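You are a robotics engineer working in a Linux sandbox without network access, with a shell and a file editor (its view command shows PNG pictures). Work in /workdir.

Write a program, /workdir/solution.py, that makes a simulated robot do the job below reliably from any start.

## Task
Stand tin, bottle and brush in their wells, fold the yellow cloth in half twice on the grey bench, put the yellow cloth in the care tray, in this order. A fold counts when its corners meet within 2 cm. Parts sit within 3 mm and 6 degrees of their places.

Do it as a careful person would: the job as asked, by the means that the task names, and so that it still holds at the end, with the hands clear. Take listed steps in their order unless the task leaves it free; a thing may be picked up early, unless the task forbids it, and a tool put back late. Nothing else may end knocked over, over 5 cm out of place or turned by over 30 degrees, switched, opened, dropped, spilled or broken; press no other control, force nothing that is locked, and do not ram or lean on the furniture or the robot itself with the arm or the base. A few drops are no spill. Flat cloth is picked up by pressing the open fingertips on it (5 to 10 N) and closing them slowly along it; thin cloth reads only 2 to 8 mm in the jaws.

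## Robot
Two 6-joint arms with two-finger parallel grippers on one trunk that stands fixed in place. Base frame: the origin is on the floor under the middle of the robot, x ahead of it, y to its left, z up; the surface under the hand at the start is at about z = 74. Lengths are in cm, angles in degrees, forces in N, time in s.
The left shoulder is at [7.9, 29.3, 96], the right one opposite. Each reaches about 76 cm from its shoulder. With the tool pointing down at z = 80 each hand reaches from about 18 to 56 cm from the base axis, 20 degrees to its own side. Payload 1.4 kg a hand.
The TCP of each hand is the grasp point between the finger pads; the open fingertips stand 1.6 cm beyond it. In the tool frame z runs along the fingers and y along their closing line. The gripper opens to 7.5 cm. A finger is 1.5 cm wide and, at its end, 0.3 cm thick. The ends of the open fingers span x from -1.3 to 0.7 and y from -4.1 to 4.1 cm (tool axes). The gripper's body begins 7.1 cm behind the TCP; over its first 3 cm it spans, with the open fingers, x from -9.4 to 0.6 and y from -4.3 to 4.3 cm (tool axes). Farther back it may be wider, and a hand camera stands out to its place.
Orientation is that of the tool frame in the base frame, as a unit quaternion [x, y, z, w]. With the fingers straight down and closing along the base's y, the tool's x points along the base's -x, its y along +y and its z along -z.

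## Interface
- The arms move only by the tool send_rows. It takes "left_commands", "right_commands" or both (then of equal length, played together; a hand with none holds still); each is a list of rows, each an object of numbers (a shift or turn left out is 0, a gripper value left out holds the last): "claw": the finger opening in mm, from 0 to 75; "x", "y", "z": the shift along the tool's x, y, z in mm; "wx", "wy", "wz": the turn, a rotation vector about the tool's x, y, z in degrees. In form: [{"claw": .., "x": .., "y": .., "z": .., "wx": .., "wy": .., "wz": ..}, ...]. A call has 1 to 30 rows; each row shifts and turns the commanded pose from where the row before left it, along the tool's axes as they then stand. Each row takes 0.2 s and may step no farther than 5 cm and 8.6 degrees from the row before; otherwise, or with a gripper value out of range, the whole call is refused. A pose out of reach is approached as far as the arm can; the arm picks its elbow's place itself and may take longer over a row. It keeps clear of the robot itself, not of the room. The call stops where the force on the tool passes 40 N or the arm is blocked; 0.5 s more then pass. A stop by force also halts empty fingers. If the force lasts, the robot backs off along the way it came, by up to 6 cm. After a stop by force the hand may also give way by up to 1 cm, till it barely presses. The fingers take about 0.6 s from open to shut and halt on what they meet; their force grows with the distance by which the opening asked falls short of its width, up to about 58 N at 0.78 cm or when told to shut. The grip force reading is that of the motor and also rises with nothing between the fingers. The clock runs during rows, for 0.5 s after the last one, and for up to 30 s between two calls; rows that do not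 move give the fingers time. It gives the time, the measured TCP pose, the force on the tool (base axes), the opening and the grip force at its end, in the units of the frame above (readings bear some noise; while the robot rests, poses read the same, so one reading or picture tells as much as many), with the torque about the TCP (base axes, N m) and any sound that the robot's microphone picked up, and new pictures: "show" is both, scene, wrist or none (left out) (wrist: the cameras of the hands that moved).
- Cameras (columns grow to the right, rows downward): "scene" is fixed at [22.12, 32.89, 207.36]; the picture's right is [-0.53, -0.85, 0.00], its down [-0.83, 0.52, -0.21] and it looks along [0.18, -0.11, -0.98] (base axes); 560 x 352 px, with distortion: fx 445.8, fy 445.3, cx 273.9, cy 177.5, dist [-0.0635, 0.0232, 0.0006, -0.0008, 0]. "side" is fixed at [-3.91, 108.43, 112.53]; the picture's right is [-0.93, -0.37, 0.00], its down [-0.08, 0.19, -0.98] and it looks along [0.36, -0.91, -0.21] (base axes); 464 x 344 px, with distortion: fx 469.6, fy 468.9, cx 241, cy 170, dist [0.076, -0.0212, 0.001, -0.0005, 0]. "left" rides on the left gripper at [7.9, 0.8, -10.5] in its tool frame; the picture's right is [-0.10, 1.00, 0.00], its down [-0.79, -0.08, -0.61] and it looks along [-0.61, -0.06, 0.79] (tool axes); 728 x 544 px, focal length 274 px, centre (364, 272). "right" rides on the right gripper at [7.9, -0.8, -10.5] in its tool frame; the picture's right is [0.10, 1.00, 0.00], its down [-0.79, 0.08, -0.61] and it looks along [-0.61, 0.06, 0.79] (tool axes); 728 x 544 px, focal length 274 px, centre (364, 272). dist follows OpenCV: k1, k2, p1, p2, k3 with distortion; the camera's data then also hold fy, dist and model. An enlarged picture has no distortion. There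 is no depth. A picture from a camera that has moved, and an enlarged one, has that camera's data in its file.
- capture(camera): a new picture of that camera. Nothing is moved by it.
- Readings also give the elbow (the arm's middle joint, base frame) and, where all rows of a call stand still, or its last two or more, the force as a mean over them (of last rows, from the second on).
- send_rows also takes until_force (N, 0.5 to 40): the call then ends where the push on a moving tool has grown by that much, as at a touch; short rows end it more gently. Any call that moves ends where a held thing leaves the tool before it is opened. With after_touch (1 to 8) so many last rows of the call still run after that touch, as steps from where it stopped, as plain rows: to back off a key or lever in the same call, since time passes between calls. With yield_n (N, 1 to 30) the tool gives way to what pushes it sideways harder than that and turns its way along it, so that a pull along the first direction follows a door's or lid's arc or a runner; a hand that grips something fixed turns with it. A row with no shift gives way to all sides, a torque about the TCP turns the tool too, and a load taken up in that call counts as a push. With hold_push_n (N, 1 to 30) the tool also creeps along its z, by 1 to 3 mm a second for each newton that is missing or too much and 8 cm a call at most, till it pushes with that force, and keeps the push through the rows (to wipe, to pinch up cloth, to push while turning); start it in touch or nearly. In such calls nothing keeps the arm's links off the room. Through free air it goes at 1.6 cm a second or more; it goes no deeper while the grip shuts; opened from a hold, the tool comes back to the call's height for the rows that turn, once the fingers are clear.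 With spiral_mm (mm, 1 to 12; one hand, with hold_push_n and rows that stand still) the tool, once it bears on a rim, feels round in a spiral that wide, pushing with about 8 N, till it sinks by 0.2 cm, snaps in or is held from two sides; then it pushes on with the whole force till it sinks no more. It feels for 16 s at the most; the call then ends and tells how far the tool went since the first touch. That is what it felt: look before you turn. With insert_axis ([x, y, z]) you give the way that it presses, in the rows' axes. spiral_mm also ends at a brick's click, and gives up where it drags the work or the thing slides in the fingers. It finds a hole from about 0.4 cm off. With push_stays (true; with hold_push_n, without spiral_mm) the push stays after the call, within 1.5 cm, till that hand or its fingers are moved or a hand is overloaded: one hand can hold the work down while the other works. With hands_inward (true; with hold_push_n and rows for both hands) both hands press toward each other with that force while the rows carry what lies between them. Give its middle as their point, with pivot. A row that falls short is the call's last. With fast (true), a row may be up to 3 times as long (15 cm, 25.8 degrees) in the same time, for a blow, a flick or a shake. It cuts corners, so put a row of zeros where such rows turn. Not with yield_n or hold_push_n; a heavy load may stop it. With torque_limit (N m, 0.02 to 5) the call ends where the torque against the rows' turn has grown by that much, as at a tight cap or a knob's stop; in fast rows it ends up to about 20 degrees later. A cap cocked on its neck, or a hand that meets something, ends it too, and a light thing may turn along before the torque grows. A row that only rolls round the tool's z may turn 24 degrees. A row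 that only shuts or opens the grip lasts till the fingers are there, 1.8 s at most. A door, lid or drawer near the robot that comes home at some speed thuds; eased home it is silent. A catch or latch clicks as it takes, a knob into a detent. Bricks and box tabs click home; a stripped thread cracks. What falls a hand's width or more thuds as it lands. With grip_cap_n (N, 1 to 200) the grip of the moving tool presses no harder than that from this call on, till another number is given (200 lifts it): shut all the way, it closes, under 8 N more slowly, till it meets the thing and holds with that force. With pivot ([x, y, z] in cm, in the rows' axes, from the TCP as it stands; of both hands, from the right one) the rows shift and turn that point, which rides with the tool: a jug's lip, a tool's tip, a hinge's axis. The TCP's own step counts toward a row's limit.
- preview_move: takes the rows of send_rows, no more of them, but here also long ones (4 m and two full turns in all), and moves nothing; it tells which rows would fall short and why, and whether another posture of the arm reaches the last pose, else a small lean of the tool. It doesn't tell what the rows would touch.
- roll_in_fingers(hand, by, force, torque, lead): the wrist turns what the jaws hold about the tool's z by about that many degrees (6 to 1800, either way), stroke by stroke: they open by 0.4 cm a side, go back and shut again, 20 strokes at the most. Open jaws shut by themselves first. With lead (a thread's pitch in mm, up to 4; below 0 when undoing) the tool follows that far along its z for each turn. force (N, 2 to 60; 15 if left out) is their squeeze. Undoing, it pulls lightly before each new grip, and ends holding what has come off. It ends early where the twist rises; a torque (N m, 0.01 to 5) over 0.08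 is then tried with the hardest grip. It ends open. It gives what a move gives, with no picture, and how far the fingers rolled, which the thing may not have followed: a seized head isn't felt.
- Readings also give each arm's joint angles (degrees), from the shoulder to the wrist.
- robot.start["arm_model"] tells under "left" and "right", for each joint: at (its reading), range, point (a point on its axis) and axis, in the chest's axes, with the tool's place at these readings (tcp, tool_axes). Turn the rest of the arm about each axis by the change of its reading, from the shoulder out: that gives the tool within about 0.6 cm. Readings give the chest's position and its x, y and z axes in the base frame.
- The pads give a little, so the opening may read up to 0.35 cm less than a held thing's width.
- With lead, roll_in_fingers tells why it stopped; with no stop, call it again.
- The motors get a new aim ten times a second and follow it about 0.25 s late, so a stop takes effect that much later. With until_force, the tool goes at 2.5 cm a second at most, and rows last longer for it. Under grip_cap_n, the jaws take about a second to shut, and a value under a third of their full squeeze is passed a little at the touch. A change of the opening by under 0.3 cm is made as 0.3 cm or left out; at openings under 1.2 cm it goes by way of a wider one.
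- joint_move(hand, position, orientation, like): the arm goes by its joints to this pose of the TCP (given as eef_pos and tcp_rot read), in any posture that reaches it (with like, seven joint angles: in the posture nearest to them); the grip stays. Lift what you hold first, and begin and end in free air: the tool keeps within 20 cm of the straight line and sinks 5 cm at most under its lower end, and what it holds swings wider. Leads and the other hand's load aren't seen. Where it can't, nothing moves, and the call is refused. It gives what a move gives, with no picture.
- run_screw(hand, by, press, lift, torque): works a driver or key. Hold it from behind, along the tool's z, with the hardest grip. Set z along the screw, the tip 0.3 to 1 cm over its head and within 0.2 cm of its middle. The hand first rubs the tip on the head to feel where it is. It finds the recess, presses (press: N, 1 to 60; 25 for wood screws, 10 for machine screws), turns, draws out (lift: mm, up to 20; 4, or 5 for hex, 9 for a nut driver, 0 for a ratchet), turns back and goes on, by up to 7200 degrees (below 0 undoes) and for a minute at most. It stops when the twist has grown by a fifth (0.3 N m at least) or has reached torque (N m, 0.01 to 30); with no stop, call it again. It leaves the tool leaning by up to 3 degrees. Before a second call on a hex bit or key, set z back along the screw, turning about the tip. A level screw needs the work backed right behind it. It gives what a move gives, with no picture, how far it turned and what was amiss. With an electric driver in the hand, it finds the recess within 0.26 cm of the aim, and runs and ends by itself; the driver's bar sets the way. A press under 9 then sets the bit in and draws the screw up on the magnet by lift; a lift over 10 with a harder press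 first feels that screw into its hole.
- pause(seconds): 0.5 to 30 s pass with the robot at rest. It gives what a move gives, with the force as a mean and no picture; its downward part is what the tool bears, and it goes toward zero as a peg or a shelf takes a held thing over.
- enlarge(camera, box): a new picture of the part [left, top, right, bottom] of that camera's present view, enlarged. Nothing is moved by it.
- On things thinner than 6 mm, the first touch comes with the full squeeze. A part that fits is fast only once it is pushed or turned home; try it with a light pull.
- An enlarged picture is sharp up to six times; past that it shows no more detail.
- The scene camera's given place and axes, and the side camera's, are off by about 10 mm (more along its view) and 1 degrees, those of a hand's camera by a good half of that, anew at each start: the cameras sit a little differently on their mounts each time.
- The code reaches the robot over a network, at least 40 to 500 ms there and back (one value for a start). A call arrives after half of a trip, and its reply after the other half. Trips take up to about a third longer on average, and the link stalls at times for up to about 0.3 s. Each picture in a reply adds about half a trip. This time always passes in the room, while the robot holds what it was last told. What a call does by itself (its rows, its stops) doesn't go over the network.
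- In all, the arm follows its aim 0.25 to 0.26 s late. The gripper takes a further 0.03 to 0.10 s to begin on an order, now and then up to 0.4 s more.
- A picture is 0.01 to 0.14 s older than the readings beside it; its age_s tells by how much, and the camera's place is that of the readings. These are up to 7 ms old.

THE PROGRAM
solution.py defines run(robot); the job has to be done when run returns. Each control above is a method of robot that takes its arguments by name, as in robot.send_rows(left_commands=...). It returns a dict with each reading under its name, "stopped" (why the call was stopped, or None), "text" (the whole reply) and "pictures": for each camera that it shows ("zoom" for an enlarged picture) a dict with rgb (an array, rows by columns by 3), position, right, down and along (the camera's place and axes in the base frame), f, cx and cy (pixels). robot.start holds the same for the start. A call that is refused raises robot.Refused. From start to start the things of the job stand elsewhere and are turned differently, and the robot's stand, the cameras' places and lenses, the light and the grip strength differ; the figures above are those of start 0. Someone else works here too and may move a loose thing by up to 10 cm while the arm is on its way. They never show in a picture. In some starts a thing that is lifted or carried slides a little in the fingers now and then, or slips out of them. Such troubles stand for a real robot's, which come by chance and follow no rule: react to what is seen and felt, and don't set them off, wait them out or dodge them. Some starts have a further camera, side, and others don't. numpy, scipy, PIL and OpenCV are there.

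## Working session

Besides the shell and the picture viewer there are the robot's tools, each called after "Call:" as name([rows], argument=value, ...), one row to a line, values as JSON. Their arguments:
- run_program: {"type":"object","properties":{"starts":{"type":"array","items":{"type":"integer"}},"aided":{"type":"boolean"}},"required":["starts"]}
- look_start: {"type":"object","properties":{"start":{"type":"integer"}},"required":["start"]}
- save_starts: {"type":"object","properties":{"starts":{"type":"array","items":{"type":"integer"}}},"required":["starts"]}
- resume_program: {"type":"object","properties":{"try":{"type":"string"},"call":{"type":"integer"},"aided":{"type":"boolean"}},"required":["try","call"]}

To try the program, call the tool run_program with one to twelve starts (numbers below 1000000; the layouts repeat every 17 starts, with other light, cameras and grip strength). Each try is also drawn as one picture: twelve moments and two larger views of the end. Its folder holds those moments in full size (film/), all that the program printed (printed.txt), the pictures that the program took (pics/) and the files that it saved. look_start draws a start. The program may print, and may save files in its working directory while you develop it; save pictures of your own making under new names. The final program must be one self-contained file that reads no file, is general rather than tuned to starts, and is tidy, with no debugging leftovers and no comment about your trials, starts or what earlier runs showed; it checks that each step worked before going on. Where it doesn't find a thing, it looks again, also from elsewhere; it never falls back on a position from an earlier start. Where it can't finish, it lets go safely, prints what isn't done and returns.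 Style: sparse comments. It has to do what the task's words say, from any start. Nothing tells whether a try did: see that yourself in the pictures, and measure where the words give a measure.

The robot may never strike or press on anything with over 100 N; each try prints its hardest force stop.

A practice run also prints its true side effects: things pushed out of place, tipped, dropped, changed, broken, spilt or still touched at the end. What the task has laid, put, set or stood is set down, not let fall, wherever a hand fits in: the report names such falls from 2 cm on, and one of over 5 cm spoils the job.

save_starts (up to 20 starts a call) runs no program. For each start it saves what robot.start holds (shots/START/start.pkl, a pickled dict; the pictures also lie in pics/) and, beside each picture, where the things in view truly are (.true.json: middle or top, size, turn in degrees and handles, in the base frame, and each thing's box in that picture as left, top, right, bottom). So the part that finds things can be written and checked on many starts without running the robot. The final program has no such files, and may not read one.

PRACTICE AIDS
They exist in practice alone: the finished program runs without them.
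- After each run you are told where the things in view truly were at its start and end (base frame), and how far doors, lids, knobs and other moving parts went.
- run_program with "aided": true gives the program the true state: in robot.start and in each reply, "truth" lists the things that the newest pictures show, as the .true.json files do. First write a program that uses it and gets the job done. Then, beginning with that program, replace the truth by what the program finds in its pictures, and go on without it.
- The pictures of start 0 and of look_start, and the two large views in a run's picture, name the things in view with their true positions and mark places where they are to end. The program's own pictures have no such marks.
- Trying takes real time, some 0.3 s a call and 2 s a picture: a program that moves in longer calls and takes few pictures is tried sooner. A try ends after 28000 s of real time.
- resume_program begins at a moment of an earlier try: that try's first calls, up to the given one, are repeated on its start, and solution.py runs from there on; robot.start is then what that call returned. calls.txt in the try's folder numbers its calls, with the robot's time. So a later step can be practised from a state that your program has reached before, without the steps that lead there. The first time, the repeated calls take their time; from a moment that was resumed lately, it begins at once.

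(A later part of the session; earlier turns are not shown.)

```bash
cd /workdir; cat src/d_arm.py src/e_rig.py
```

```text
# ---------------------------------------------------------------- the arms

FINGERTIP = np.array([0.1, 0.0, 1.6])
FINGER_BACK = np.array([[0.65, 0.31, 1.3], [0.64, 0.74, -1.1], [0.65, 2.355, -5.0]])
FINGER_FRONT = np.array([[-0.74, 0, 1.3], [-1.98, 0, -0.2], [-3.12, 0, -2.2], [-4.03, 0, -3.6]])
FINGER_END = np.array([[0.64, 0.1, 1.6], [0.64, 0.2, 1.6]])
MOUNT_DOUBT = np.array([0.5, 0.5, 0.5, 0.35, 0.35, 0.9])


def tip_pose(point, rotation):
    """The tool pose that puts the middle of the fingertips at this point."""
    return frame(rotation, np.asarray(point) - rotation @ FINGERTIP)


def tip_of(pose):
    return apply(pose, FINGERTIP)


def finger_edges(opening):
    model = []
    for side in (-1, 1):
        mirror = np.array([1, side, 1])
        for line, outward, count in ((FINGER_BACK, (0, 1, 0), 9), (FINGER_FRONT, (0, -1, 0), 4), (FINGER_END, UP, 4)):
            line = (line + [0, opening / 2, 0]) * mirror
            for start, end in zip(line, line[1:]):
                points = np.linspace(start, end, count + 2)[1:-1]
                model.append(edges(points, unit(end - start), outward * mirror, (0.15, 0.15, 0.15)))
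    return np.concatenate(model)


def hand_blocks(opening):
    """Convex pieces that cover the gripper, in the tool's frame."""
    blocks = [np.array([[x, y, z] for x in (-9.5, 0.9) for y in (-6.3, 6.3) for z in (-5.4, -14)])]
    tip = [[0.85, -0.15, 1.8], [0.85, 0.5, 1.8], [-0.8, -0.15, 1.8], [-0.8, 0.5, 1.8]]
    waist = [[0.85, -0.15, -1.1], [0.85, 0.95, -1.1], [-2.8, -0.15, -1.1], [-2.8, 0.95, -1.1]]
    root = [[0.85, -0.15, -6.0], [0.85, 3.0, -6.0], [-6.2, -0.15, -6.0], [-6.2, 3.0, -6.0]]
    for piece in (tip + waist, waist + root):
        blocks += [(np.array(piece) + [0, opening / 2, 0]) * [1, side, 1] for side in (-1, 1)]
    return blocks


def hand_points(opening):
    """Points on the fingers, the body and the camera, in the tool's frame."""
    lines = [[[10, -3, -9.5], [10, 2, -9.5], [7, 2, -9.5], [7, -3, -9.5], [10, -3, -9.5]],
             [[-9.4, -4.3, -7.1], [-9.4, 4.3, -7.1], [0.6, 4.3, -7.1], [0.6, -4.3, -7.1], [-9.4, -4.3, -7.1]]]
    finger = np.array([[0.65, 2.4, -5], [0.65, 0.75, -1.1], [0.7, 0.35, 1.6], [-0.8, 0.35, 1.6], [-2, 0.4, -0.1], [-6.2, 2, -6]])
    lines += [(finger + [0, opening / 2, 0]) * [1, side, 1] for side in (-1, 1)]
    lines += [[[-9.4, y, -10], [0.6, y, -10]] for y in (-6.3, 6.3)]
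    return np.concatenate([np.linspace(start, end, int(norm(end - start)) + 2)
                           for line in map(np.array, lines) for start, end in zip(line, line[1:])])


class Arm:
    """One arm's geometry, and how its true pose differs from the pose that it reads."""

    # Joint offsets, the base's turn and shift, and the camera's turn and shift on its mount.
    USUAL = np.r_[np.zeros(6), 0.1, -0.7, 0.1, 0, 0, -0.2, np.zeros(6)]
    DOUBT = np.r_[0.5, 0.6, 0.6, 4.0, 2.0, 3.0, 0.25, 0.6, 1.5, 3.0, 3.0, 0.6]
    PLAY = np.array([0.15, 0.15, 0.15, 0.2, 0.2, 0.2])
    SAG = np.array([0, 0, 0, 0.07, 0.1, 0])
    # How far each joint stays behind its aim by friction.
    LAG = np.array([0.15, 1.1, 0.65, 0.55, 0.65, 0.5])

    def __init__(self, name, start):
        self.name, self.side = name, 1.0 if name == "left" else -1.0
        self.foot = np.array(start["arm_model"][name]["point"][0]) + start["chest position"]
        self.shoulder_height = start["arm_model"][name]["point"][1][2] + start["chest position"][2]
        self.update(start)
        self.restart(self.read)
        self.mount = inverse(self.read) @ stated_pose(start["pictures"][name])
        self.errors = self.USUAL.copy()
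        self.mount_guess, self.mount_weight = np.zeros(6), np.diag(1 / MOUNT_DOUBT)
        self.sightings = []

    def update(self, reply):
        self.read = frame(Rotation.from_quat(reply[self.name + "_tcp_rot"]).as_matrix(), reply[self.name + "_eef_pos"])
        self.opening = reply[self.name + "_grip_width"]
        self.squeezing = reply[self.name + "_gripper_force"] > 10
        self.force = np.array(reply[self.name + "_ft_force"])
        self.torque = np.array(reply[self.name + "_ft_torque"])

    def restart(self, read, sure=True):
        """Takes the robot's aim to be this pose. The goal is where the reading is meant to be."""
        self.aim, self.goal, self.lead, self.sure = read, read, np.zeros(6), sure

    def joints(self, pose):
        """The six joints' angles, axes and places for a tool pose as read."""
        wrist, along = apply(pose, [-4.43, 0, -16.6]), pose[:3, 2]
        swing = bearing(wrist - self.foot)
        ahead, across = np.r_[heading(swing), 0], np.r_[heading(swing + 90), 0]
        nose = unit(np.cross(along, across))
        knuckle = wrist + 7.4 * np.cross(nose, across)
        shoulder = np.r_[self.foot[:2] + 2.0 * ahead[:2], self.shoulder_height]
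        out, up = (knuckle - shoulder) @ ahead, knuckle[2] - shoulder[2]
        bend = np.arccos(np.clip((out ** 2 + up ** 2 - 26.4 ** 2 - 25.22 ** 2) / (2 * 26.4 * 25.22), -1, 1))
        lift = np.arctan2(out, up) - np.arctan2(25.22 * np.sin(bend), 26.4 + 25.22 * np.cos(bend))
        elbow = shoulder + 26.4 * (np.sin(lift) * ahead + np.cos(lift) * UP)
        pitch = np.arctan2(-nose[2], nose @ ahead) + np.pi - lift - bend
        roll = np.arctan2(-pose[:3, 0] @ np.cross(nose, along), -pose[:3, 0] @ nose)
        angles = np.degrees([np.radians(swing), lift, bend, pitch, np.arcsin(along @ across), roll])
        angles += [0, 0, 13.76, -13.76, 0, 0]
        return angles, [UP, across, across, across, nose, -along], [self.foot, shoulder, elbow, knuckle, wrist, wrist]

    def angles(self, pose):
        return self.joints(pose)[0]

    def turned(self, pose, angles, sag=np.zeros(6)):
        """The pose after the joints have turned by these angles, and given way to the hand's weight."""
        _, axes, places = self.joints(pose)
        weight, total = apply(pose, [-4.2, 0, -12.5]), np.eye(4)
        for axis, place, angle, give in zip(axes, places, angles, sag):
            lever = weight - place
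            total = total @ about(place, np.r_[axis * (angle + give * (lever[0] * axis[1] - lever[1] * axis[0])), 0, 0, 0])
        return total @ pose

    def as_true(self, read, errors):
        return about(self.foot, errors[6:12]) @ self.turned(read, errors[:6], self.SAG)

    @property
    def pose(self):
        return self.as_true(self.read, self.errors)

    @property
    def camera_on_tool(self):
        return self.mount @ about(np.zeros(3), self.errors[12:])

    def as_read(self, pose):
        read = pose
        for _ in range(3):
            read = read @ inverse(self.as_true(read, self.errors)) @ pose
        return frame(nearest_rotation(read[:3, :3]), read[:3, 3])

    def reaches(self, pose, margin=1.0):
        swing, lift, bend, pitch, yaw, roll = self.angles(self.as_read(pose))
        return (22 + 14 * margin < bend < 174 - 6 * margin and abs(pitch) < 87 - 5 * margin
                and abs(roll) < 116 - 8 * margin and abs(yaw) < 60 and lift > -40 and abs(swing) < 100)

    def aim_for(self, pose):
        """The aim that brings the tool on to this true pose, each joint being led against its friction."""
        read = self.as_read(pose)
        self.lead = np.clip(self.lead + 4 * (self.angles(read) - self.angles(self.goal)), -self.LAG, self.LAG)
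        self.goal = read
        return self.turned(read, self.lead)

    def corrected_aim(self):
        """The aim that takes out what each joint still misses of the goal."""
        miss = self.angles(self.goal) - self.angles(self.read)
        way = np.sign(miss)
        lead = way * np.clip(way * (self.lead + miss), 0.6 * self.LAG, self.LAG + 1.0)
        self.lead = np.where(np.abs(miss) > 0.1, lead, self.lead)
        return self.turned(self.goal, self.lead)

    def miss(self):
        """How far the tool is from its goal, in cm and in degrees."""
        change = change_of(self.read[:3, 3], self.goal @ inverse(self.read))
        return norm(change[3:]), norm(change[:3])

    def row_to(self, aim):
        step = inverse(self.aim) @ aim
        share = min(1.0, 4.9 / max(norm(step[:3, 3]), 1e-9), 8.5 / max(norm(turn_vector(step[:3, :3])), 1e-9))
        step = between(np.eye(4), step, share)
        self.aim = self.aim @ step
        values = np.r_[10 * step[:3, 3], turn_vector(step[:3, :3])]
        return dict(zip(("x", "y", "z", "wx", "wy", "wz"), values.round(4).tolist()))

    def arc_to(self, pose):
        """The path to a pose along which all joints turn evenly."""
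        angles = self.angles(self.as_read(pose)) - self.angles(self.goal)
        return [self.as_true(self.turned(self.goal, share * angles), self.errors) for share in (0.2, 0.4, 0.6, 0.8)] + [pose]

    def toward(self, place):
        return bearing(np.asarray(place)[:2] - self.foot[:2])

    def fit_fingers(self, view, opening):
        """Finds the camera's place on its mount from the outline of the fingers."""
        view.pose = np.eye(4)
        model, pivot = finger_edges(opening), self.mount[:3, 3]
        fits = []
        for x, y, z in np.mgrid[-0.5:0.6:0.5, -0.5:0.6:0.5, -1.4:1.5:1.4].reshape(3, -1).T:
            guess = inverse(self.mount @ frame(place=[x, y, z]))
            fits.append(Fit(view, guess, lambda eye: model, [0.6] * 3 + [1.0] * 3, (14, 9, 6, 4, 3, 3), pivot))
        best = max(fits, key=lambda fit: fit.hits)
        if best.share < 0.6:
            return False
        self.mount_guess = change_of(np.zeros(3), inverse(self.mount) @ inverse(best.pose))
        self.mount_weight = np.diag(1 / np.array([0.2, 0.3, 0.3, 0.06, 0.06, 0.08]))
        self.calibrate()
        return True

    def add_sighting(self, read, camera, fit, guess, pivot):
        """Notes where a fit of the tray puts the camera at this reading."""
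        _, axes, places = self.joints(read)
        to_tray = inverse(guess)
        play = np.array([change_of(pivot, to_tray @ about(place, np.r_[axis * angle, 0, 0, 0]) @ guess)
                         for axis, place, angle in zip(axes, places, self.PLAY)])
        spread = np.linalg.inv(fit.information + 1e-3 * np.eye(6)) + play.T @ play + 0.03 ** 2 * np.eye(6)
        self.sightings.append((read, camera, guess, pivot, np.linalg.cholesky(np.linalg.inv(spread)).T))
        self.calibrate()

    def calibrate(self):
        def misses(errors):
            on_tool = self.mount @ about(np.zeros(3), errors[12:])
            out = [(errors - self.USUAL)[:12] / self.DOUBT, self.mount_weight @ (errors[12:] - self.mount_guess)]
            for read, camera, tray, pivot, weight in self.sightings[:6] + self.sightings[6:][-6:]:
                expected = self.as_true(read, errors) @ on_tool
                out.append(weight @ change_of(pivot, inverse(tray) @ expected @ inverse(camera) @ tray))
            return np.concatenate(out)

        self.errors = least_squares(misses, self.errors, loss="soft_l1", f_scale=2.5, max_nfev=4).x


def stated_pose(picture):
    axes = np.array([picture["right"], picture["down"], picture["along"]], float).T
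    return frame(nearest_rotation(axes), picture["position"])


# ---------------------------------------------------------------- moving and looking

OUT_OF_REACH, LOST_HOLD = "out of reach", "left the tool"


class Rig:
    """The robot, moved along paths of true poses."""

    def __init__(self, robot):
        self.robot = robot
        self.arms = self.left, self.right = Arm("left", robot.start), Arm("right", robot.start)
        self.tray = self.overhead = None

    def note(self, reply):
        for arm in self.arms:
            arm.update(reply)

    def play(self, aims, openings=None, **options):
        """Sends the arms through their aims and openings, row by row. Returns why it stopped, or None."""
        for first in range(0, len(next(iter(aims.values()))), 30):
            commands = {}
            for arm, poses in aims.items():
                rows = [arm.row_to(pose) for pose in poses[first:first + 30]]
                for row, opening in zip(rows, (openings or {}).get(arm, [])[first:]):
                    row["claw"] = round(10 * float(opening), 2)
                commands[arm.name + "_commands"] = rows
            reply = self.robot.send_rows(**commands, **options)
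            self.note(reply)
            stopped = reply["stopped"] or (OUT_OF_REACH if OUT_OF_REACH in reply["text"] else None)
            if stopped:
                for arm in aims:
                    arm.restart(arm.read)
                return stopped
        return None

    def move(self, paths, step=3.0, rest=3, opening=None, tries=3, **options):
        """Moves the arms in step along straight lines through their lists of poses, going on after a harmless stop."""
        rows = {arm: [arm.as_true(arm.goal, arm.errors)] for arm in paths}
        for poses in zip(*paths.values()):
            changes = [inverse(rows[arm][-1]) @ pose for arm, pose in zip(paths, poses)]
            count = max(max(norm(c[:3, 3]) / step, norm(turn_vector(c[:3, :3])) / 6.5) for c in changes)
            for arm, pose in zip(paths, poses):
                rows[arm] += [between(rows[arm][-1], pose, share) for share in np.linspace(0, 1, int(count) + 2)[1:]]
        passed = 0
        for _ in range(tries):
            rows = {arm: poses[passed + 1:] or poses[-1:] for arm, poses in rows.items()}
            aims = {arm: [arm.aim_for(pose) for pose in poses + poses[-1:] * rest] for arm, poses in rows.items()}
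            stopped = self.play(aims, None if opening is None else dict.fromkeys(paths, [opening]), **options)
            if not stopped or not (OUT_OF_REACH in stopped or LOST_HOLD in stopped):
                break
            passed = 1 + np.argmin(sum(np.linalg.norm(np.array(poses)[:, :3, 3] - arm.pose[:3, 3], axis=1)
                                       for arm, poses in rows.items()))
        return stopped

    def settle(self, arms, near=0.15, level=0.35, tries=4):
        """Brings the tools to their goals, to so many cm and degrees."""
        for _ in range(tries):
            off = [arm for arm in arms if (np.array(arm.miss()) > (near, level)).any()]
            if not off or self.play({arm: [arm.corrected_aim()] * 3 for arm in off}):
                break

    def grip(self, arms, openings, **options):
        """Sets the fingers to these openings, one after the other."""
        return self.play({arm: [arm.aim] * len(openings) for arm in arms}, {arm: openings for arm in arms}, **options)

    def jump(self, arm, pose):
        """Goes through free air by the joints, which also makes the robot's aim known."""
        read = arm.as_read(pose)
        swing, lift, bend, pitch, yaw, roll = arm.angles(read)
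        like = [-arm.side * swing, lift, 0.0, bend, pitch, 90 + arm.side * yaw, arm.side * roll]
        try:
            self.note(self.robot.joint_move(hand=arm.name, position=read[:3, 3].tolist(), like=[float(a) for a in like],
                                            orientation=Rotation.from_matrix(read[:3, :3]).as_quat().tolist()))
        except self.robot.Refused:
            self.move({arm: arm.arc_to(pose)}, step=4.0)
            return
        arm.restart(read)
        self.play({arm: [read] * 2})

    def look(self, arm):
        view = View(self.robot.capture(camera=arm.name)["pictures"][arm.name], arm.pose @ arm.camera_on_tool)
        for block in hand_blocks(arm.opening):
            view.hide(block, arm.pose)
        return view

    def overview(self, middle, half):
        """An enlarged view, from the scene camera, of the bench around a place."""
        picture, pose = self.overhead
        whole = View(picture, pose)
        around = whole.pixels(middle + half * np.c_[heading(np.arange(0, 360, 30)).T, np.zeros(12)])
        box = np.r_[np.clip(around.min(0), 0, whole.size - 20), np.clip(around.max(0), 20, whole.size)]
        return View(self.robot.enlarge(camera="scene", box=[int(v) for v in box])["pictures"]["zoom"], pose)

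    def sight_tray(self, arm, view):
        """Calibrates the arm on the tray in this view, and corrects the view's pose."""
        eye = apply(inverse(self.tray), view.pose[:3, 3])
        doubt = np.array([4.0, 4.0, 4.0, 2.5, 2.5, 1.2]) / (1 + len(arm.sightings[:5]))
        guess = self.tray if len(arm.sightings) > 4 else align_tray(view, self.tray, eye, doubt)
        fit = Fit(view, guess, tray_edges, [2, 2, 2, 1, 1, 1], (12, 8, 5, 3, 3), eye)
        if fit.hits < 120 or fit.share < 0.45:
            return False
        view.pose = self.tray @ inverse(fit.pose) @ view.pose
        arm.add_sighting(arm.read, view.pose, fit, self.tray, eye)
        return True


def within_reach(arm, place, yaw, lean, roll=0.0):
    """The pose nearest to this one that the arm reaches, by leaning more or else staying short."""
    inward = unit(np.r_[arm.foot[:2] - place[:2], 0])
    for short in np.arange(0, 40, 2.0):
        for extra in np.arange(0, max(36 - lean, 1), 5.0):
            pose = frame(pointing(yaw, lean + extra) @ turn([roll, 0, 0]), place + short * inward)
            if arm.reaches(pose):
                return pose
    raise Unfinished("no pose within the %s arm's reach" % arm.name)


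def carried(arm, rotation, point):
    """The pose with the fingertips at this point that leans least from this rotation to be in reach."""
    axis = np.r_[heading(arm.toward(point) + 90), 0]
    for margin in (1.0, 0.2):
        for lean in sorted(np.arange(-20, 51, 2.5), key=lambda lean: abs(lean - 0.1)):
            pose = tip_pose(point, turn(-lean * axis) @ rotation)
            if arm.reaches(pose, margin):
                return pose
    raise Unfinished("a place is out of the %s arm's reach" % arm.name)


def park(rig, arm):
    swing = 70 if arm is rig.left else -35
    pose = frame(pointing(swing, 10), np.r_[arm.foot[:2] + 23 * heading(swing), BENCH + 22])
    if norm(arm.pose[:3, 3] - pose[:3, 3]) > 4:
        rig.jump(arm, pose)


def locate_tray(rig):
    for attempt in range(3):
        picture = rig.robot.capture(camera="scene")["pictures"]["scene"]
        matrix = np.array([[picture["f"], 0, picture["cx"]], [0, picture.get("fy", picture["f"]), picture["cy"]], [0, 0, 1]])
        square = np.array([matrix[0], [0, picture["f"], picture["cy"]], matrix[2]])
        straight = cv2.undistort(np.asarray(picture["rgb"]), matrix, np.array(picture.get("dist", np.zeros(5))), None, square)
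        view = View(dict(picture, rgb=straight), stated_pose(picture))
        fit = Fit(view, search_tray(view), tray_edges, [1, 1, 3, 1, 1, 1], (5, 4, 3, 2, 2))
        if fit.share > 0.3:
            rig.tray = flat(*fit.pose[:2, 3], bearing(fit.pose[:3, 0]))
            rig.overhead = picture, rig.tray @ inverse(fit.pose) @ view.pose
            return
        for arm in rig.arms:
            park(rig, arm)
    raise Unfinished("the tray was not found")


def find_tray_again(rig):
    for arm in rig.arms:
        park(rig, arm)
    view = rig.overview(rig.tray[:3, 3], 35)
    fit = Fit(view, search_tray(view), tray_edges, [0.3, 0.3, 3, 1, 1, 0.2], (9, 6, 4, 3, 3))
    if fit.share < 0.3:
        raise Unfinished("the tray was not found")
    rig.tray = flat(*fit.pose[:2, 3], bearing(fit.pose[:3, 0]))


def tray_in(rig, view):
    """The tray's pose as a hand's camera sees it from close by, or None."""
    eye = apply(inverse(rig.tray), view.pose[:3, 3])

    def best_from(guess):
        starts = [guess @ flat(*step * axis, 0, 0) for axis in np.eye(2) for step in (-1.2, -0.6, 0.6, 1.2)] + [guess]
        return max((Fit(view, start, tray_edges, [0.7, 0.7, 1, 0.5, 0.5, 0.3], (12, 8, 5, 3, 3), eye) for start in starts),
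                   key=lambda fit: fit.hits)

    fit = best_from(rig.tray)
    if fit.share < 0.75:
        guess = align_tray(view, rig.tray, np.zeros(3), np.array([0.2, 0.2, 4, 2, 2, 0.1]))
        fit = max(fit, best_from(guess), key=lambda fit: fit.hits)
    if fit.hits < 40 or fit.share < 0.55:
        return None
    if norm((fit.pose - rig.tray)[:2, 3]) > 0.9:
        rig.tray = flat(*fit.pose[:2, 3], bearing(fit.pose[:3, 0]))
    return fit.pose


# Poses for calibration: the tool's place from the tray's middle, its yaw, lean and roll.
SURVEY = {
    "right": [(-8, -5, 20, 10, 25, 0), (-5, -12, 15, 65, 15, 8), (4, -6, 15, 5, 25, -8), (-6, 4, 15, -35, 20, 0),
              (-12, -8, 14, 15, 35, 0), (0, -6, 14, -10, 0, 0), (-4, -6, 17, 40, 30, -6), (-8, -2, 15, -15, 20, 8)],
    "left": [(-6, 8, 20, -55, 30, 0), (-12, 10, 14, -30, 35, 8), (2, 12, 14, -100, 25, -8), (-14, -2, 15, 0, 25, 0),
             (-2, 22, 12, -85, 30, 0), (-12, 16, 11, -10, 5, 0), (-6, 10, 16, -70, 30, 6), (-10, 6, 14, -20, 25, -6)],
}


def survey(rig, arm):
    """Calibrates an arm from pictures of the tray and of its own fingers."""
    brightest = None
    for x, y, height, yaw, lean, roll in SURVEY[arm.name]:
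        rig.jump(arm, within_reach(arm, rig.tray[:3, 3] + [x, y, height], yaw, lean, roll))
        view = rig.look(arm)
        rig.sight_tray(arm, view)
        brightest = view.rgb if brightest is None else np.maximum(brightest, view.rgb)
        if len(arm.sightings) == 6:
            break
    if len(arm.sightings) < 4:
        raise Unfinished("the %s arm could not be calibrated" % arm.name)
    view.rgb, view.hidden = brightest, np.zeros_like(view.hidden)
    arm.fit_fingers(view, arm.opening)
```

```bash
cd /workdir; cat src/i_folding.py
```

```text
# ---------------------------------------------------------------- handling the cloth

AHEAD, LEFT = np.eye(3)[:2]
CLOTH_HELD = 0.09


class Press:
    """Hands that bear on the bench with a steady force."""

    def __init__(self, rig, poses, force):
        self.rig, self.poses, self.force = rig, dict(poses), force
        rig.move({arm: [shifted(pose, 1.3 * UP)] for arm, pose in poses.items()})
        rig.settle(list(poses), 0.15, 0.5, 3)
        rig.move({arm: [shifted(pose, 0.2 * UP)] for arm, pose in poses.items()}, step=0.5, rest=2)
        self.aims = {arm: arm.aim for arm in poses}
        for _ in range(7):
            if all(abs(force - arm.force[2]) < 1.3 for arm in poses):
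                break
            self.adjust(0.0)
            rig.play({arm: [aim] * 3 for arm, aim in self.aims.items()})

    def adjust(self, gain):
        """Corrects the force, and takes out a share of what the fingertips trail behind."""
        for arm, pose in self.poses.items():
            down = np.clip((self.force - arm.force[2]) / 14, -0.3, 0.35)
            # A leaning hand would skid forward as it is pressed down.
            back = -1.6 * down * (arm.force[2] > 2.0) * pose[:3, 2]
            aside = (back + gain * (tip_of(pose) - tip_of(arm.pose))) * [1, 1, 0]
            self.aims[arm] = shifted(self.aims[arm], aside - down * UP)

    def glide(self, shifts, shares, openings=None):
        aims = {arm: [shifted(self.aims[arm], share * shift) for share in shares] for arm, shift in shifts.items()}
        for arm, shift in shifts.items():
            self.aims[arm], self.poses[arm] = aims[arm][-1], shifted(self.poses[arm], shares[-1] * shift)
        self.rig.play(aims, None if openings is None else dict.fromkeys(aims, openings))

    def follow(self, paths):
        aims = {}
        for arm, path in paths.items():
            lead = self.aims[arm] @ inverse(arm.as_read(self.poses[arm]))
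            aims[arm] = [lead @ arm.as_read(pose) for pose in path + path[-1:]]
            self.aims[arm], self.poses[arm] = aims[arm][-1], path[-1]
        self.rig.play(aims)

    def anchor(self):
        self.poses = {arm: tip_pose(tip_of(arm.pose), pose[:3, :3]) for arm, pose in self.poses.items()}

    def shut(self, inward, lead=0.0):
        """Closes the fingers slowly: the inner ones stay, and the outer ones sweep in, led against their friction."""
        self.anchor()
        self.aims = {arm: shifted(self.aims[arm], lead * way) for arm, way in inward.items()}
        openings = np.arange(max(arm.opening for arm in inward) - 0.35, 1.25, -0.35)
        for first in range(0, len(openings), 5):
            part = list(openings[first:first + 5])
            self.adjust(0.7)
            self.glide({arm: 0.175 * (way - abs(self.poses[arm][2, 1]) * UP) for arm, way in inward.items()},
                       range(1, len(part) + 1), openings=part)
        self.adjust(0.7)
        self.rig.play({arm: [aim] * 4 for arm, aim in self.aims.items()}, dict.fromkeys(inward, [0]), grip_cap_n=200)

    def spread(self, inward, opening):
        """Opens the fingers slowly: the inner ones stay, and the outer ones draw the pinched cloth out flat."""
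        self.anchor()
        openings = np.arange(1.3, opening + 0.1, 0.5)
        self.glide({arm: 0.5 * (abs(self.poses[arm][2, 1]) * UP - way) for arm, way in inward.items()},
                   list(openings) + [opening] * 3, list(openings))

    def rise(self, height):
        self.anchor()
        for arm, pose in self.poses.items():
            arm.goal = arm.as_read(pose)
        self.rig.move({arm: [shifted(pose, height * UP)] for arm, pose in self.poses.items()}, step=0.8)


def hover(rig, poses, height, opening):
    """Brings empty hands above these poses."""
    for arm, pose in poses.items():
        change = change_of(arm.pose[:3, 3], pose @ inverse(arm.pose))
        if norm(change[3:5]) > 12 or norm(change[:3]) > 50:
            if tip_of(arm.pose)[2] < BENCH + 7:
                rig.move({arm: [raised(arm, arm.pose, 9)]})
            rig.jump(arm, raised(arm, pose, max(height, 14)))
    rig.move({arm: [raised(arm, pose, height)] for arm, pose in poses.items()}, opening=opening)


def look_at(rig, arm, points, yaw=0.0, lowest=14, opening=0):
    """Looks down on these points from as close by as shows them all."""
    middle, ahead = on_bench(np.mean(points, 0)), np.r_[heading(yaw), 0]
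    inward = unit(on_bench(arm.foot) - middle)
    for height, lean, short, back in itertools.product(range(lowest, 30, 3), range(0, 31, 10), (0, 4, 8, 12), range(0, 21, 2)):
        pose = tip_pose(middle + height * UP - back * ahead + short * inward, pointing(yaw, lean))
        right, down, along = apply(inverse(pose @ arm.camera_on_tool), points).T
        if (np.abs(right) < 1.25 * along).all() and (np.abs(down + 0.35 * along) < 0.6 * along).all() and arm.reaches(pose):
            hover(rig, {arm: pose}, height, opening)
            return rig.look(arm)
    raise Unfinished("the %s hand cannot look at the cloth" % arm.name)


def see_sheet(rig, arm, middle, length, width, within=3.0, ahead=0.0):
    """Finds the cloth near a place from above, as a sheet of about this size. Further views add what the fingers hide."""
    outline = np.zeros((0, 3))
    for spare, turned, opening in ((3, 0, 0), (3, 0, 7.4), (8, 20, 0), (8, -20, 7.4)):
        corners = np.mgrid[-1:2:2, -1:2:2, 0:1].reshape(3, -1).T * [width / 2 + spare, length / 2 + spare, 0]
        view = look_at(rig, arm, apply(flat(*middle[:2], ahead), corners), ahead + turned, opening=opening)
        outline = np.r_[outline, cloth_outline(view, 0.4)]
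        if len(outline):
            sheet = Sheet(outline, ahead)
            if sheet.measures(length, width, within):
                return sheet
            middle = sheet.middle
    raise Unfinished("the cloth was not seen lying as it should")


def find_edge(rig, guess, outward, doubt, yaw):
    """A point on the bench's edge near a guess, seen by the left hand from afar and then from close by."""
    along = np.cross(UP, outward)
    for turned, height in ((0, 14), (15, 20), (-15, 17)):
        edge = bench_edge(look_at(rig, rig.left, [guess - doubt * outward, guess + doubt * outward], yaw + turned, height),
                          guess - 14 * along, guess + 14 * along, doubt)
        if edge:
            point = edge[0]
            close = bench_edge(look_at(rig, rig.left, [np.maximum(point, (26, 0, 0))], yaw, 5), point - 10 * along, point + 10 * along, 3.5)
            return (close or edge)[0]
    raise Unfinished("the bench's edge was not found")


def find_cloth(rig, ahead=0.0):
    """The open cloth, from the scene camera or else from the left hand."""
    for arm in rig.arms:
        park(rig, arm)
    for attempt in range(3):
        if attempt < 2:
            view = rig.overview(on_bench([48, 22]), 42 + 15 * attempt)
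        else:
            view = look_at(rig, rig.left, [on_bench([20, 22]), on_bench([70, 22])])
        for outline in cloth_patches(view):
            sheet = Sheet(outline, ahead)
            if sheet.length > 20 and sheet.measures(sheet.width, sheet.length, 6):
                return sheet
    raise Unfinished("the cloth was not found lying open")


def pressing_path(arm, points, angles):
    """Poses with the fingertips at these points, turned by these angles, that lean least to be in reach."""
    yaw = arm.toward(points.mean(0)) - angles.mean()
    for lean, turned in itertools.product(range(10, 41, 5), (0, -15, 15)):
        poses = [tip_pose(point, pointing(yaw + turned + angle, lean)) for point, angle in zip(points, angles)]
        if all(arm.reaches(pose, 0.6) for pose in (poses[0], poses[len(poses) // 2], poses[-1])):
            return poses
    return None


def steer_cloth(rig, sheet, middle, angle):
    """Turns the open cloth and slides it toward this middle, between two fingertips that keep it taut."""
    shares = np.linspace(0, 1, 4 * int(max(abs(angle) / 11, norm(middle - sheet.middle) / 3) + 1) + 1)
    # While the cloth lies askew, its corners need more room.
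    askew = np.abs(np.sin(2 * np.radians(bearing(sheet.far) + shares * angle)))
    middles = middle + askew[:, None] * np.array([1.5, 3.5, 0])
    middles += (sheet.middle - middles[0]) * (1 - shares[:, None]) ** 1.5
    for radius, apart, spoke in itertools.product((13, 10), (180, 160, 140), (70, 60, 80, 50, 90, 40, 100)):
        paths = {}
        for arm, first in zip(rig.arms, (spoke + 90 - apart / 2, spoke + 90 + apart / 2)):
            spokes = np.c_[heading(first + (shares - 0.5) * angle).T, 0 * shares]
            paths[arm] = pressing_path(arm, middles + (radius + TAUT * shares[:, None]) * spokes, shares * angle)
        if all(paths.values()):
            break
    else:
        raise Unfinished("the cloth lies out of reach")
    slide_along(rig, paths, 6)


def slide_along(rig, paths, rise, opening=0, force=4):
    """Slides the fingertips along these paths with a light push, and lifts them."""
    poses = {arm: path[0] for arm, path in paths.items()}
    hover(rig, poses, 3, opening)
    press = Press(rig, poses, force)
    for first in range(1, len(paths[rig.left]) + 1, 4):
        press.adjust(0.5)
        press.follow({arm: (path[first:first + 4] + path[-1:] * 3)[:4] for arm, path in paths.items()})
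    press.rise(rise)


TAUT = 0.5


def square_cloth(rig, middle, angle):
    """Turns the open cloth by about this angle, so that it lies square to the robot around this middle."""
    for attempt in range(6):
        sheet = find_cloth(rig, -angle)
        angle = -bearing(sheet.far)
        if abs(angle) < 5 + attempt and norm(sheet.middle - middle) < 3 + attempt / 2:
            break
        step = angle / np.ceil(abs(angle) / STEP + 0.01)
        steer_cloth(rig, sheet, middle, step)
        angle -= step
    return sheet


STEP = 56


def scoop_pose(arm, edge, inward, yaw, depth, thickness, leans):
    """One fingertip on the bench just outside an edge of the cloth, and the other this deep on the cloth."""
    middle = on_bench(edge, thickness / 2) + (depth - 0.7) / 2 * inward
    tilt = turn(np.degrees(thickness / (depth + 0.7)) * np.cross(inward, UP))
    for margin, lean in itertools.product((1.0, 0.4), leans):
        pose = tip_pose(middle, tilt @ pointing(yaw, lean))
        if all(arm.reaches(shifted(pose, ahead * inward + height * UP), margin) for ahead in (0, 2) for height in (-0.5, 4)):
            return pose
    raise Unfinished("the cloth is out of the %s arm's reach" % arm.name)


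def let_cloth_go(rig, inward, opening=4.0):
    """Opens the outer fingers, which lays the held edge out flat, and lifts the hands."""
    openings = [1.3] + list(np.arange(1.8, opening + 0.1, 0.5))
    widths = openings + openings[-1:] * 3
    rig.play({arm: [shifted(arm.aim, -width / 2 * way) for width in widths] for arm, way in inward.items()},
             dict.fromkeys(inward, openings))
    paths = {}
    for arm, way in inward.items():
        pose = shifted(arm.as_true(arm.goal, arm.errors), -opening / 2 * way)
        arm.goal, paths[arm] = arm.as_read(pose), [raised(arm, shifted(pose, -1.5 * way), 8)]
    rig.move(paths, step=1.0)


# ---------------------------------------------------------------- the first fold

CORNER_INSET, CORNER_DEPTH, HEM, ASIDE, STRETCH = 2.3, 3.7, {"left": 3.85, "right": 3.6}, 0.4, 0.3
LOW, FIRST_TURN = 3.0, 0


def take_corners(rig, corners, depth, thickness, force, leans):
    """Pinches up the cloth's near corners with hands that face each other. Returns their poses, or None."""
    def scoops():
        across = unit(corners[rig.left] - corners[rig.right])
        inward = np.cross(across, UP)
        return inward, {arm: scoop_pose(arm, corner - arm.side * CORNER_INSET * across, inward, bearing(-arm.side * across),
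                                        depth, thickness, leans) for arm, corner in corners.items()}

    inward, poses = scoops()
    hover(rig, poses, 5, depth + 0.7)
    for arm in rig.arms:
        outward = unit(arm.side * np.cross(UP, inward) - inward)
        corners[arm] = cloth_corner(rig.look(arm), corners[arm], outward, 5)
        if corners[arm] is None:
            return None
    inward, poses = scoops()
    press = Press(rig, poses, force)
    press.shut(dict.fromkeys(rig.arms, inward))
    note("SHUT")
    press.rise(4)
    if min(arm.opening for arm in rig.arms) > CLOTH_HELD:
        return press.poses
    rig.move({arm: [shifted(pose, 1.2 * UP)] for arm, pose in press.poses.items()})
    let_cloth_go(rig, dict.fromkeys(rig.arms, inward))
    return None


def lay_in_two(rig, poses, place, size, width, depth, hems, aside):
    """Lets the cloth hang, lays its lower half from this place on, and brings the held half back over it."""
    line = tip_of(poses[rig.left]) - tip_of(poses[rig.right])
    span, drop = norm(line[:2]), size - depth + 0.7
    rotations = {arm: turn([0, 0, 90 - bearing(line)]) @ pose[:3, :3] for arm, pose in poses.items()}

    def follow(points, way, path, **options):
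        rig.move({arm: [carried(arm, rotations[arm], points[arm] + out * way + height * UP) for out, height in path]
                  for arm in rig.arms}, **options)

    points = {arm: place + arm.side * span / 2 * LEFT for arm in rig.arms}
    rig.move({arm: [raised(arm, shifted(pose, 5 * AHEAD), 15)] for arm, pose in poses.items()}, step=1.5, rest=0)
    follow(points, AHEAD, [(6, 26), (0, drop + 2.5)], step=1.5, rest=6)
    note("HANG")
    follow(points, AHEAD, [(2, drop - 0.2), (6.5, drop - 3), (17.5, drop - 13.5)], step=1.2, rest=0)
    corners = {arm: place + arm.side * width / 2 * LEFT for arm in rig.arms}
    way, seen = AHEAD, set()
    for stop, radius in (((10, 10.5), 7), ((5, 6.8), 3)):
        follow(points, way, [stop], step=1.0)
        note("STOP")
        for arm in rig.arms:
            corner = cloth_corner(rig.look(arm), corners[arm], unit(arm.side * LEFT - AHEAD), radius if arm in seen else 7)
            if corner is not None:
                corners[arm] = corner
                seen.add(arm)
        across, middle = unit(corners[rig.left] - corners[rig.right]), sum(corners.values()) / 2
        way = np.cross(across, UP)
        if width < 20:
            middle = corners[rig.left] - (CORNER_INSET + span / 2) * across
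        points = {arm: middle + (arm.side * (span + STRETCH) / 2 + aside) * across + hems[arm.name] * way for arm in rig.arms}
    if len(seen) < 2 - (width < 20) or min(arm.opening for arm in rig.arms) < CLOTH_HELD:
        follow(points, AHEAD, [(15, 11), (drop - 5, 4), (drop - 2.5, 1.8)], step=1.2)
        let_cloth_go(rig, dict.fromkeys(rig.arms, -AHEAD))
        return None
    follow(points, way, [(2.5, max(4.3, LOW + 1.7)), (0.5, LOW + 0.6), (0, LOW)], step=1.0)
    rig.settle(rig.arms, 0.15, 1.0, 2)
    note("LAID")
    let_cloth_go(rig, dict.fromkeys(rig.arms, way), depth + 0.3)
    return middle + size / 4 * way


def fold_once(rig, place):
    """Folds the open cloth so that its edges meet at this place. Returns the strip."""
    for attempt in range(4):
        sheet = square_cloth(rig, place + 15 * AHEAD, 0 if attempt else FIRST_TURN)
        size = max(sheet.length, sheet.width)
        poses = take_corners(rig, dict(zip(rig.arms, sheet.corners)), CORNER_DEPTH, 0.12, 7, (10, 15, 20, 25, 30, 35, 5, 0))
        middle = None if poses is None else lay_in_two(rig, poses, place, size, size, CORNER_DEPTH, HEM, ASIDE)
        if middle is not None:
            park(rig, rig.right)
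            return see_sheet(rig, rig.left, middle, size, size / 2)
    raise Unfinished("the cloth could not be folded once")


# ---------------------------------------------------------------- the second fold

PAT_DEPTH = 0.6


def note(tag):
    pass


def pat(rig, arm, points, thickness):
    """Presses wrinkles flat at these points with the shut fingertips."""
    poses = [carried(arm, pointing(arm.toward(point)), on_bench(point, thickness)) for point in points]
    hover(rig, {arm: poses[0]}, 4, 0)
    for pose in poses:
        rig.move({arm: [shifted(pose, 2.5 * UP)]})
        rig.settle([arm], 0.25, 1.0, 1)
        rig.move({arm: [shifted(pose, height * UP) for height in (-PAT_DEPTH, -PAT_DEPTH, -PAT_DEPTH, 2.5)]}, step=0.7, rest=0)
    rig.move({arm: [shifted(poses[-1], 6 * UP)]}, rest=0)


def turning_places(sheet, middle, angle):
    """The shares and places of a sheet that turns by this angle, going ahead early and sideways late to this middle."""
    shares = np.linspace(0, 1, 4 * int(max(abs(angle) / 11, norm(middle - sheet.middle) / 3) + 1) + 1)
    shifts = (middle - sheet.middle)[:2] * np.c_[1 - (1 - shares) ** 2, shares ** 2]
    return [(share, flat(*sheet.middle[:2] + shift, bearing(sheet.far) + share * angle)) for share, shift in zip(shares, shifts)]


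def turn_strip(rig, strip, middle, angle):
    """Turns the strip clockwise and slides it to this middle, with a fingertip near each end."""
    paths = {arm: [carried(arm, pointing(yaw + part * share * angle, 25), apply(place, [ahead, arm.side * (11.5 + TAUT * share), 0]))
                   for share, place in turning_places(strip, middle, angle)]
             for arm, ahead, yaw, part in ((rig.left, 1.5, 20, 0.8), (rig.right, -1.5, 95, 0.5))}
    slide_along(rig, paths, 2)
    rig.move({rig.right: [shifted(rig.right.pose, 6 * UP - 12 * LEFT)]}, rest=0)


ASKEW, END_DEPTH, END_HEM, END_INSET, STROKES, IRON, END_LEAN = 12, 4.2, 2.3, 7.5, (0,), 5, 15


def take_end(rig, strip):
    """Pinches up the middle of the strip's near end with the left hand. Returns the hand's pose, or None."""
    arm, way, edge = rig.left, strip.far, strip.corners[0] + END_INSET * strip.right

    def scoop():
        return scoop_pose(arm, edge, way, bearing(strip.right), END_DEPTH, 0.25, sorted(range(0, 36, 5), key=lambda lean: abs(lean - END_LEAN)))

    hover(rig, {arm: scoop()}, 5, END_DEPTH + 0.7)
    view = rig.look(arm)
    corner = cloth_corner(view, strip.corners[0], -unit(strip.right + way), 5)
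    side = fit_side(cloth_outline(view), edge - 4 * strip.right, edge + 3 * strip.right, 2.5)
    if corner is None or side is None:
        return None
    edge = crossing(side, (corner + END_INSET * strip.right, way))
    press = Press(rig, {arm: scoop()}, 11)
    press.shut({arm: way})
    note("SHUT")
    press.rise(4)
    if arm.opening > CLOTH_HELD:
        return press.poses[arm]
    let_cloth_go(rig, {arm: way})
    return None


def fold_over(rig, pose, strip, nearest):
    """Draws the strip back by its held end, and lays that end on the other. Returns the open corner, or None."""
    arm, way, across = rig.left, strip.far, -strip.right
    corner = strip.corners[3] - (max(tip_of(pose)[0] - nearest, 0) / way[0] + 1.0) * way

    def follow(path, **options):
        rig.move({arm: [carried(arm, turn(roll * across) @ pose[:3, :3], corner - END_INSET * across - short * way + height * UP)
                        for short, height, roll in path]}, **options)

    start, seen = strip.width - END_DEPTH - 1.2, None
    follow([(start, 6, 0), (17, 7.5, 6)], step=1.2, rest=0)
    for stop in ((12, 7.5, 14), (END_HEM + 3.5, 5.5, 20)):
        follow([stop], step=1.0)
        note("STOP")
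        found = cloth_corner(rig.look(arm), corner, unit(across + way), 9 if seen is None else 3)
        if found is not None:
            corner = seen = found
    if seen is None or arm.opening < CLOTH_HELD:
        follow([(17, 7.5, 6), (start, 6, 0), (start + 1, 1.8, 0)], step=1.2)
        let_cloth_go(rig, {arm: way})
        return None
    follow([(END_HEM + 1.2, 3.0, 20), (END_HEM, 2.0, 20)], step=1.0)
    rig.settle([arm], 0.15, 1.0, 2)
    note("LAID")
    rig.grip([arm], [1.3, 1.8, 1.8])
    follow([(END_HEM - 1.3, 2.0, 0)], step=1.0, opening=3.5, rest=4)
    # The inner finger tips the standing hem over as it leaves.
    follow([(0, 1.1, 0), (-2, 1.1, 0), (-2.5, 6, 0)], step=0.7)
    note("WIPED")
    return corner


def smooth_hem(rig, point, way):
    """Pins the stack at this point with one finger, and strokes the hem flat with the other."""
    arm = rig.left
    pose = carried(arm, turn(-3 * np.cross(UP, way)) @ pointing(bearing(way) - 90, 15), on_bench(point, 0.4))
    hover(rig, {arm: pose}, 4, 0)
    press = Press(rig, {arm: pose}, IRON)
    press.spread({arm: -way}, 6.0)
    note("SPREAD")
    press.rise(5)
    note("SMOOTHED")


def fold_again(rig, strip, place):
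    """Turns the strip to point ahead from this place, and folds it in half. Returns the stack."""
    length, width = strip.length, strip.width
    pat(rig, rig.left, [corner + 2.3 * strip.far + 2 * side * strip.right for corner, side in zip(strip.corners[1::-1], (-1, 1))], 0.25)
    middle = place + 16.5 * np.r_[heading(ASKEW), 0]
    turn_strip(rig, strip, middle, ASKEW - 90 - bearing(strip.far))
    return fold_turned(rig, middle, place, length, width)


def fold_turned(rig, middle, place, length, width):
    park(rig, rig.right)
    for attempt in range(4):
        strip = Sheet(see_sheet(rig, rig.left, middle, length, width, ahead=ASKEW - 90).outline, ASKEW)
        pose = take_end(rig, strip)
        corner = None if pose is None else fold_over(rig, pose, strip, max(place[0] - 10.5, 21))
        if corner is not None:
            for inset in STROKES:
                smooth_hem(rig, corner + (inset or END_INSET) * strip.right - 4.0 * strip.far, strip.far)
            return see_sheet(rig, rig.left, corner + 7.5 * (strip.right - strip.far), width, length / 2, ahead=ASKEW)
        middle = strip.middle
    raise Unfinished("the cloth could not be folded a second time")


# ---------------------------------------------------------------- laying the cloth in the tray

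TOW_HEIGHT, STACK_TURN, STACK_FORCE = 4.5, -90, 6
THICK, LEAD = 0.3, 1.0
TIP_DEPTH, CURVE, TIP_FORCE = 4.5, 15, 11


def turn_stack(rig, stack, middle, angle):
    """Turns the stack under the open fingertips of the left hand, and slides it to this middle."""
    arm, places = rig.left, turning_places(stack, middle, angle)
    yaw = arm.toward(middle) - angle / 2
    for lean in range(0, 31, 5):
        path = [tip_pose(apply(place, 0.5 * UP), pointing(yaw + share * angle, lean)) for share, place in places]
        if all(arm.reaches(pose, 0.6) for pose in path):
            return slide_along(rig, {arm: path}, 4, 7.4, STACK_FORCE)
    raise Unfinished("the folded cloth lies out of reach")


def take_tip(rig, arm, stack):
    """Pinches up the stack's far right corner. Returns whether it is held."""
    corner, inward = stack.corners[2], -unit(stack.right + stack.far)

    def scoop():
        return scoop_pose(arm, corner, inward, bearing(inward) - 90, TIP_DEPTH, THICK, range(0, 41, 5))

    hover(rig, {arm: scoop()}, 6, TIP_DEPTH + 0.7)
    rig.settle([arm], 0.2, 0.7, 2)
    outline = cloth_outline(rig.look(arm), 0.4)
    near = outline[np.linalg.norm(outline - corner, axis=1) < 3.5]
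    if len(near) > 15:
        corner = corner + ((near - corner) @ inward).min() * inward
    press = Press(rig, {arm: scoop()}, TIP_FORCE)
    press.shut({arm: inward}, 0.7 * LEAD)
    press.rise(2.5)
    if arm.opening < CLOTH_HELD:
        let_cloth_go(rig, {arm: inward})
        return False
    return True


def lay_in_tray(rig, stack, place):
    """Turns the stack's open corner to the tray, tows it by that corner over the rim, and lays it down in the bay."""
    arm = rig.right
    turn_stack(rig, stack, place, 90 - bearing(stack.far))
    park(rig, rig.left)
    for attempt in range(3):
        stack = see_sheet(rig, arm, place, 15, 15)
        if take_tip(rig, arm, stack):
            break
    else:
        raise Unfinished("the folded cloth could not be picked up")
    change = flat(*apply(rig.tray, np.r_[CLOTH_BAY, 0])[:2], bearing(rig.tray[:3, 0])) @ inverse(flat(*stack.middle[:2], bearing(stack.far)))
    start, rotation = on_bench(tip_of(arm.pose)), change[:3, :3] @ pointing(bearing(arm.pose[:3, 1]) - 90, 10)
    way = unit(rig.tray[:3, 0] - rig.tray[:3, 1])
    end = apply(change, start) + apply(frame(rig.tray[:3, :3]), [-0.4, -1.3, TRAY_FLOOR])
    last = turn([0, 0, CURVE]) @ way
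    rig.move({arm: [raised(arm, shifted(arm.pose, 0.5 * way), 4.5)]}, step=1.0, rest=0)
    path = [(13, TOW_HEIGHT), (4, 4.2), (1.5, 3.2), (0, 1.8)]
    rig.move({arm: [carried(arm, rotation, end - back * last + height * UP) for back, height in path]}, step=1.2)
    rig.settle([arm], 0.2, 1.0, 2)
    note("TOWED")
    rig.grip([arm], [1.5, 2.5, 3, 3])
    rig.move({arm: [raised(arm, shifted(arm.pose, 0.5 * way), 14)]}, step=1.2)


def is_in_tray(rig):
    middle = apply(rig.tray, np.r_[CLOTH_BAY, 0])
    view = look_at(rig, rig.right, apply(flat(*middle[:2]), np.mgrid[-11:12:22, -11:12:22, 0:1].reshape(3, -1).T))
    tray = tray_in(rig, view)
    outline = apply(inverse(rig.tray if tray is None else tray), cloth_outline(view, 1.2))
    return len(outline) > 100 and (np.abs(outline[:, :2] - CLOTH_BAY) < 11).all()


def free_corner(rig):
    """The near right corner of the free part of the bench, between its edge and the tray."""
    near = find_edge(rig, on_bench([27, 22]), -AHEAD, 12, -70)[0]
    rim = apply(rig.tray, rectangle(TRAY_HALF, 2)[0] @ np.eye(3)[:2])[:, 1].max()
    return on_bench([max(near, 26), max(rim, -7)])
```

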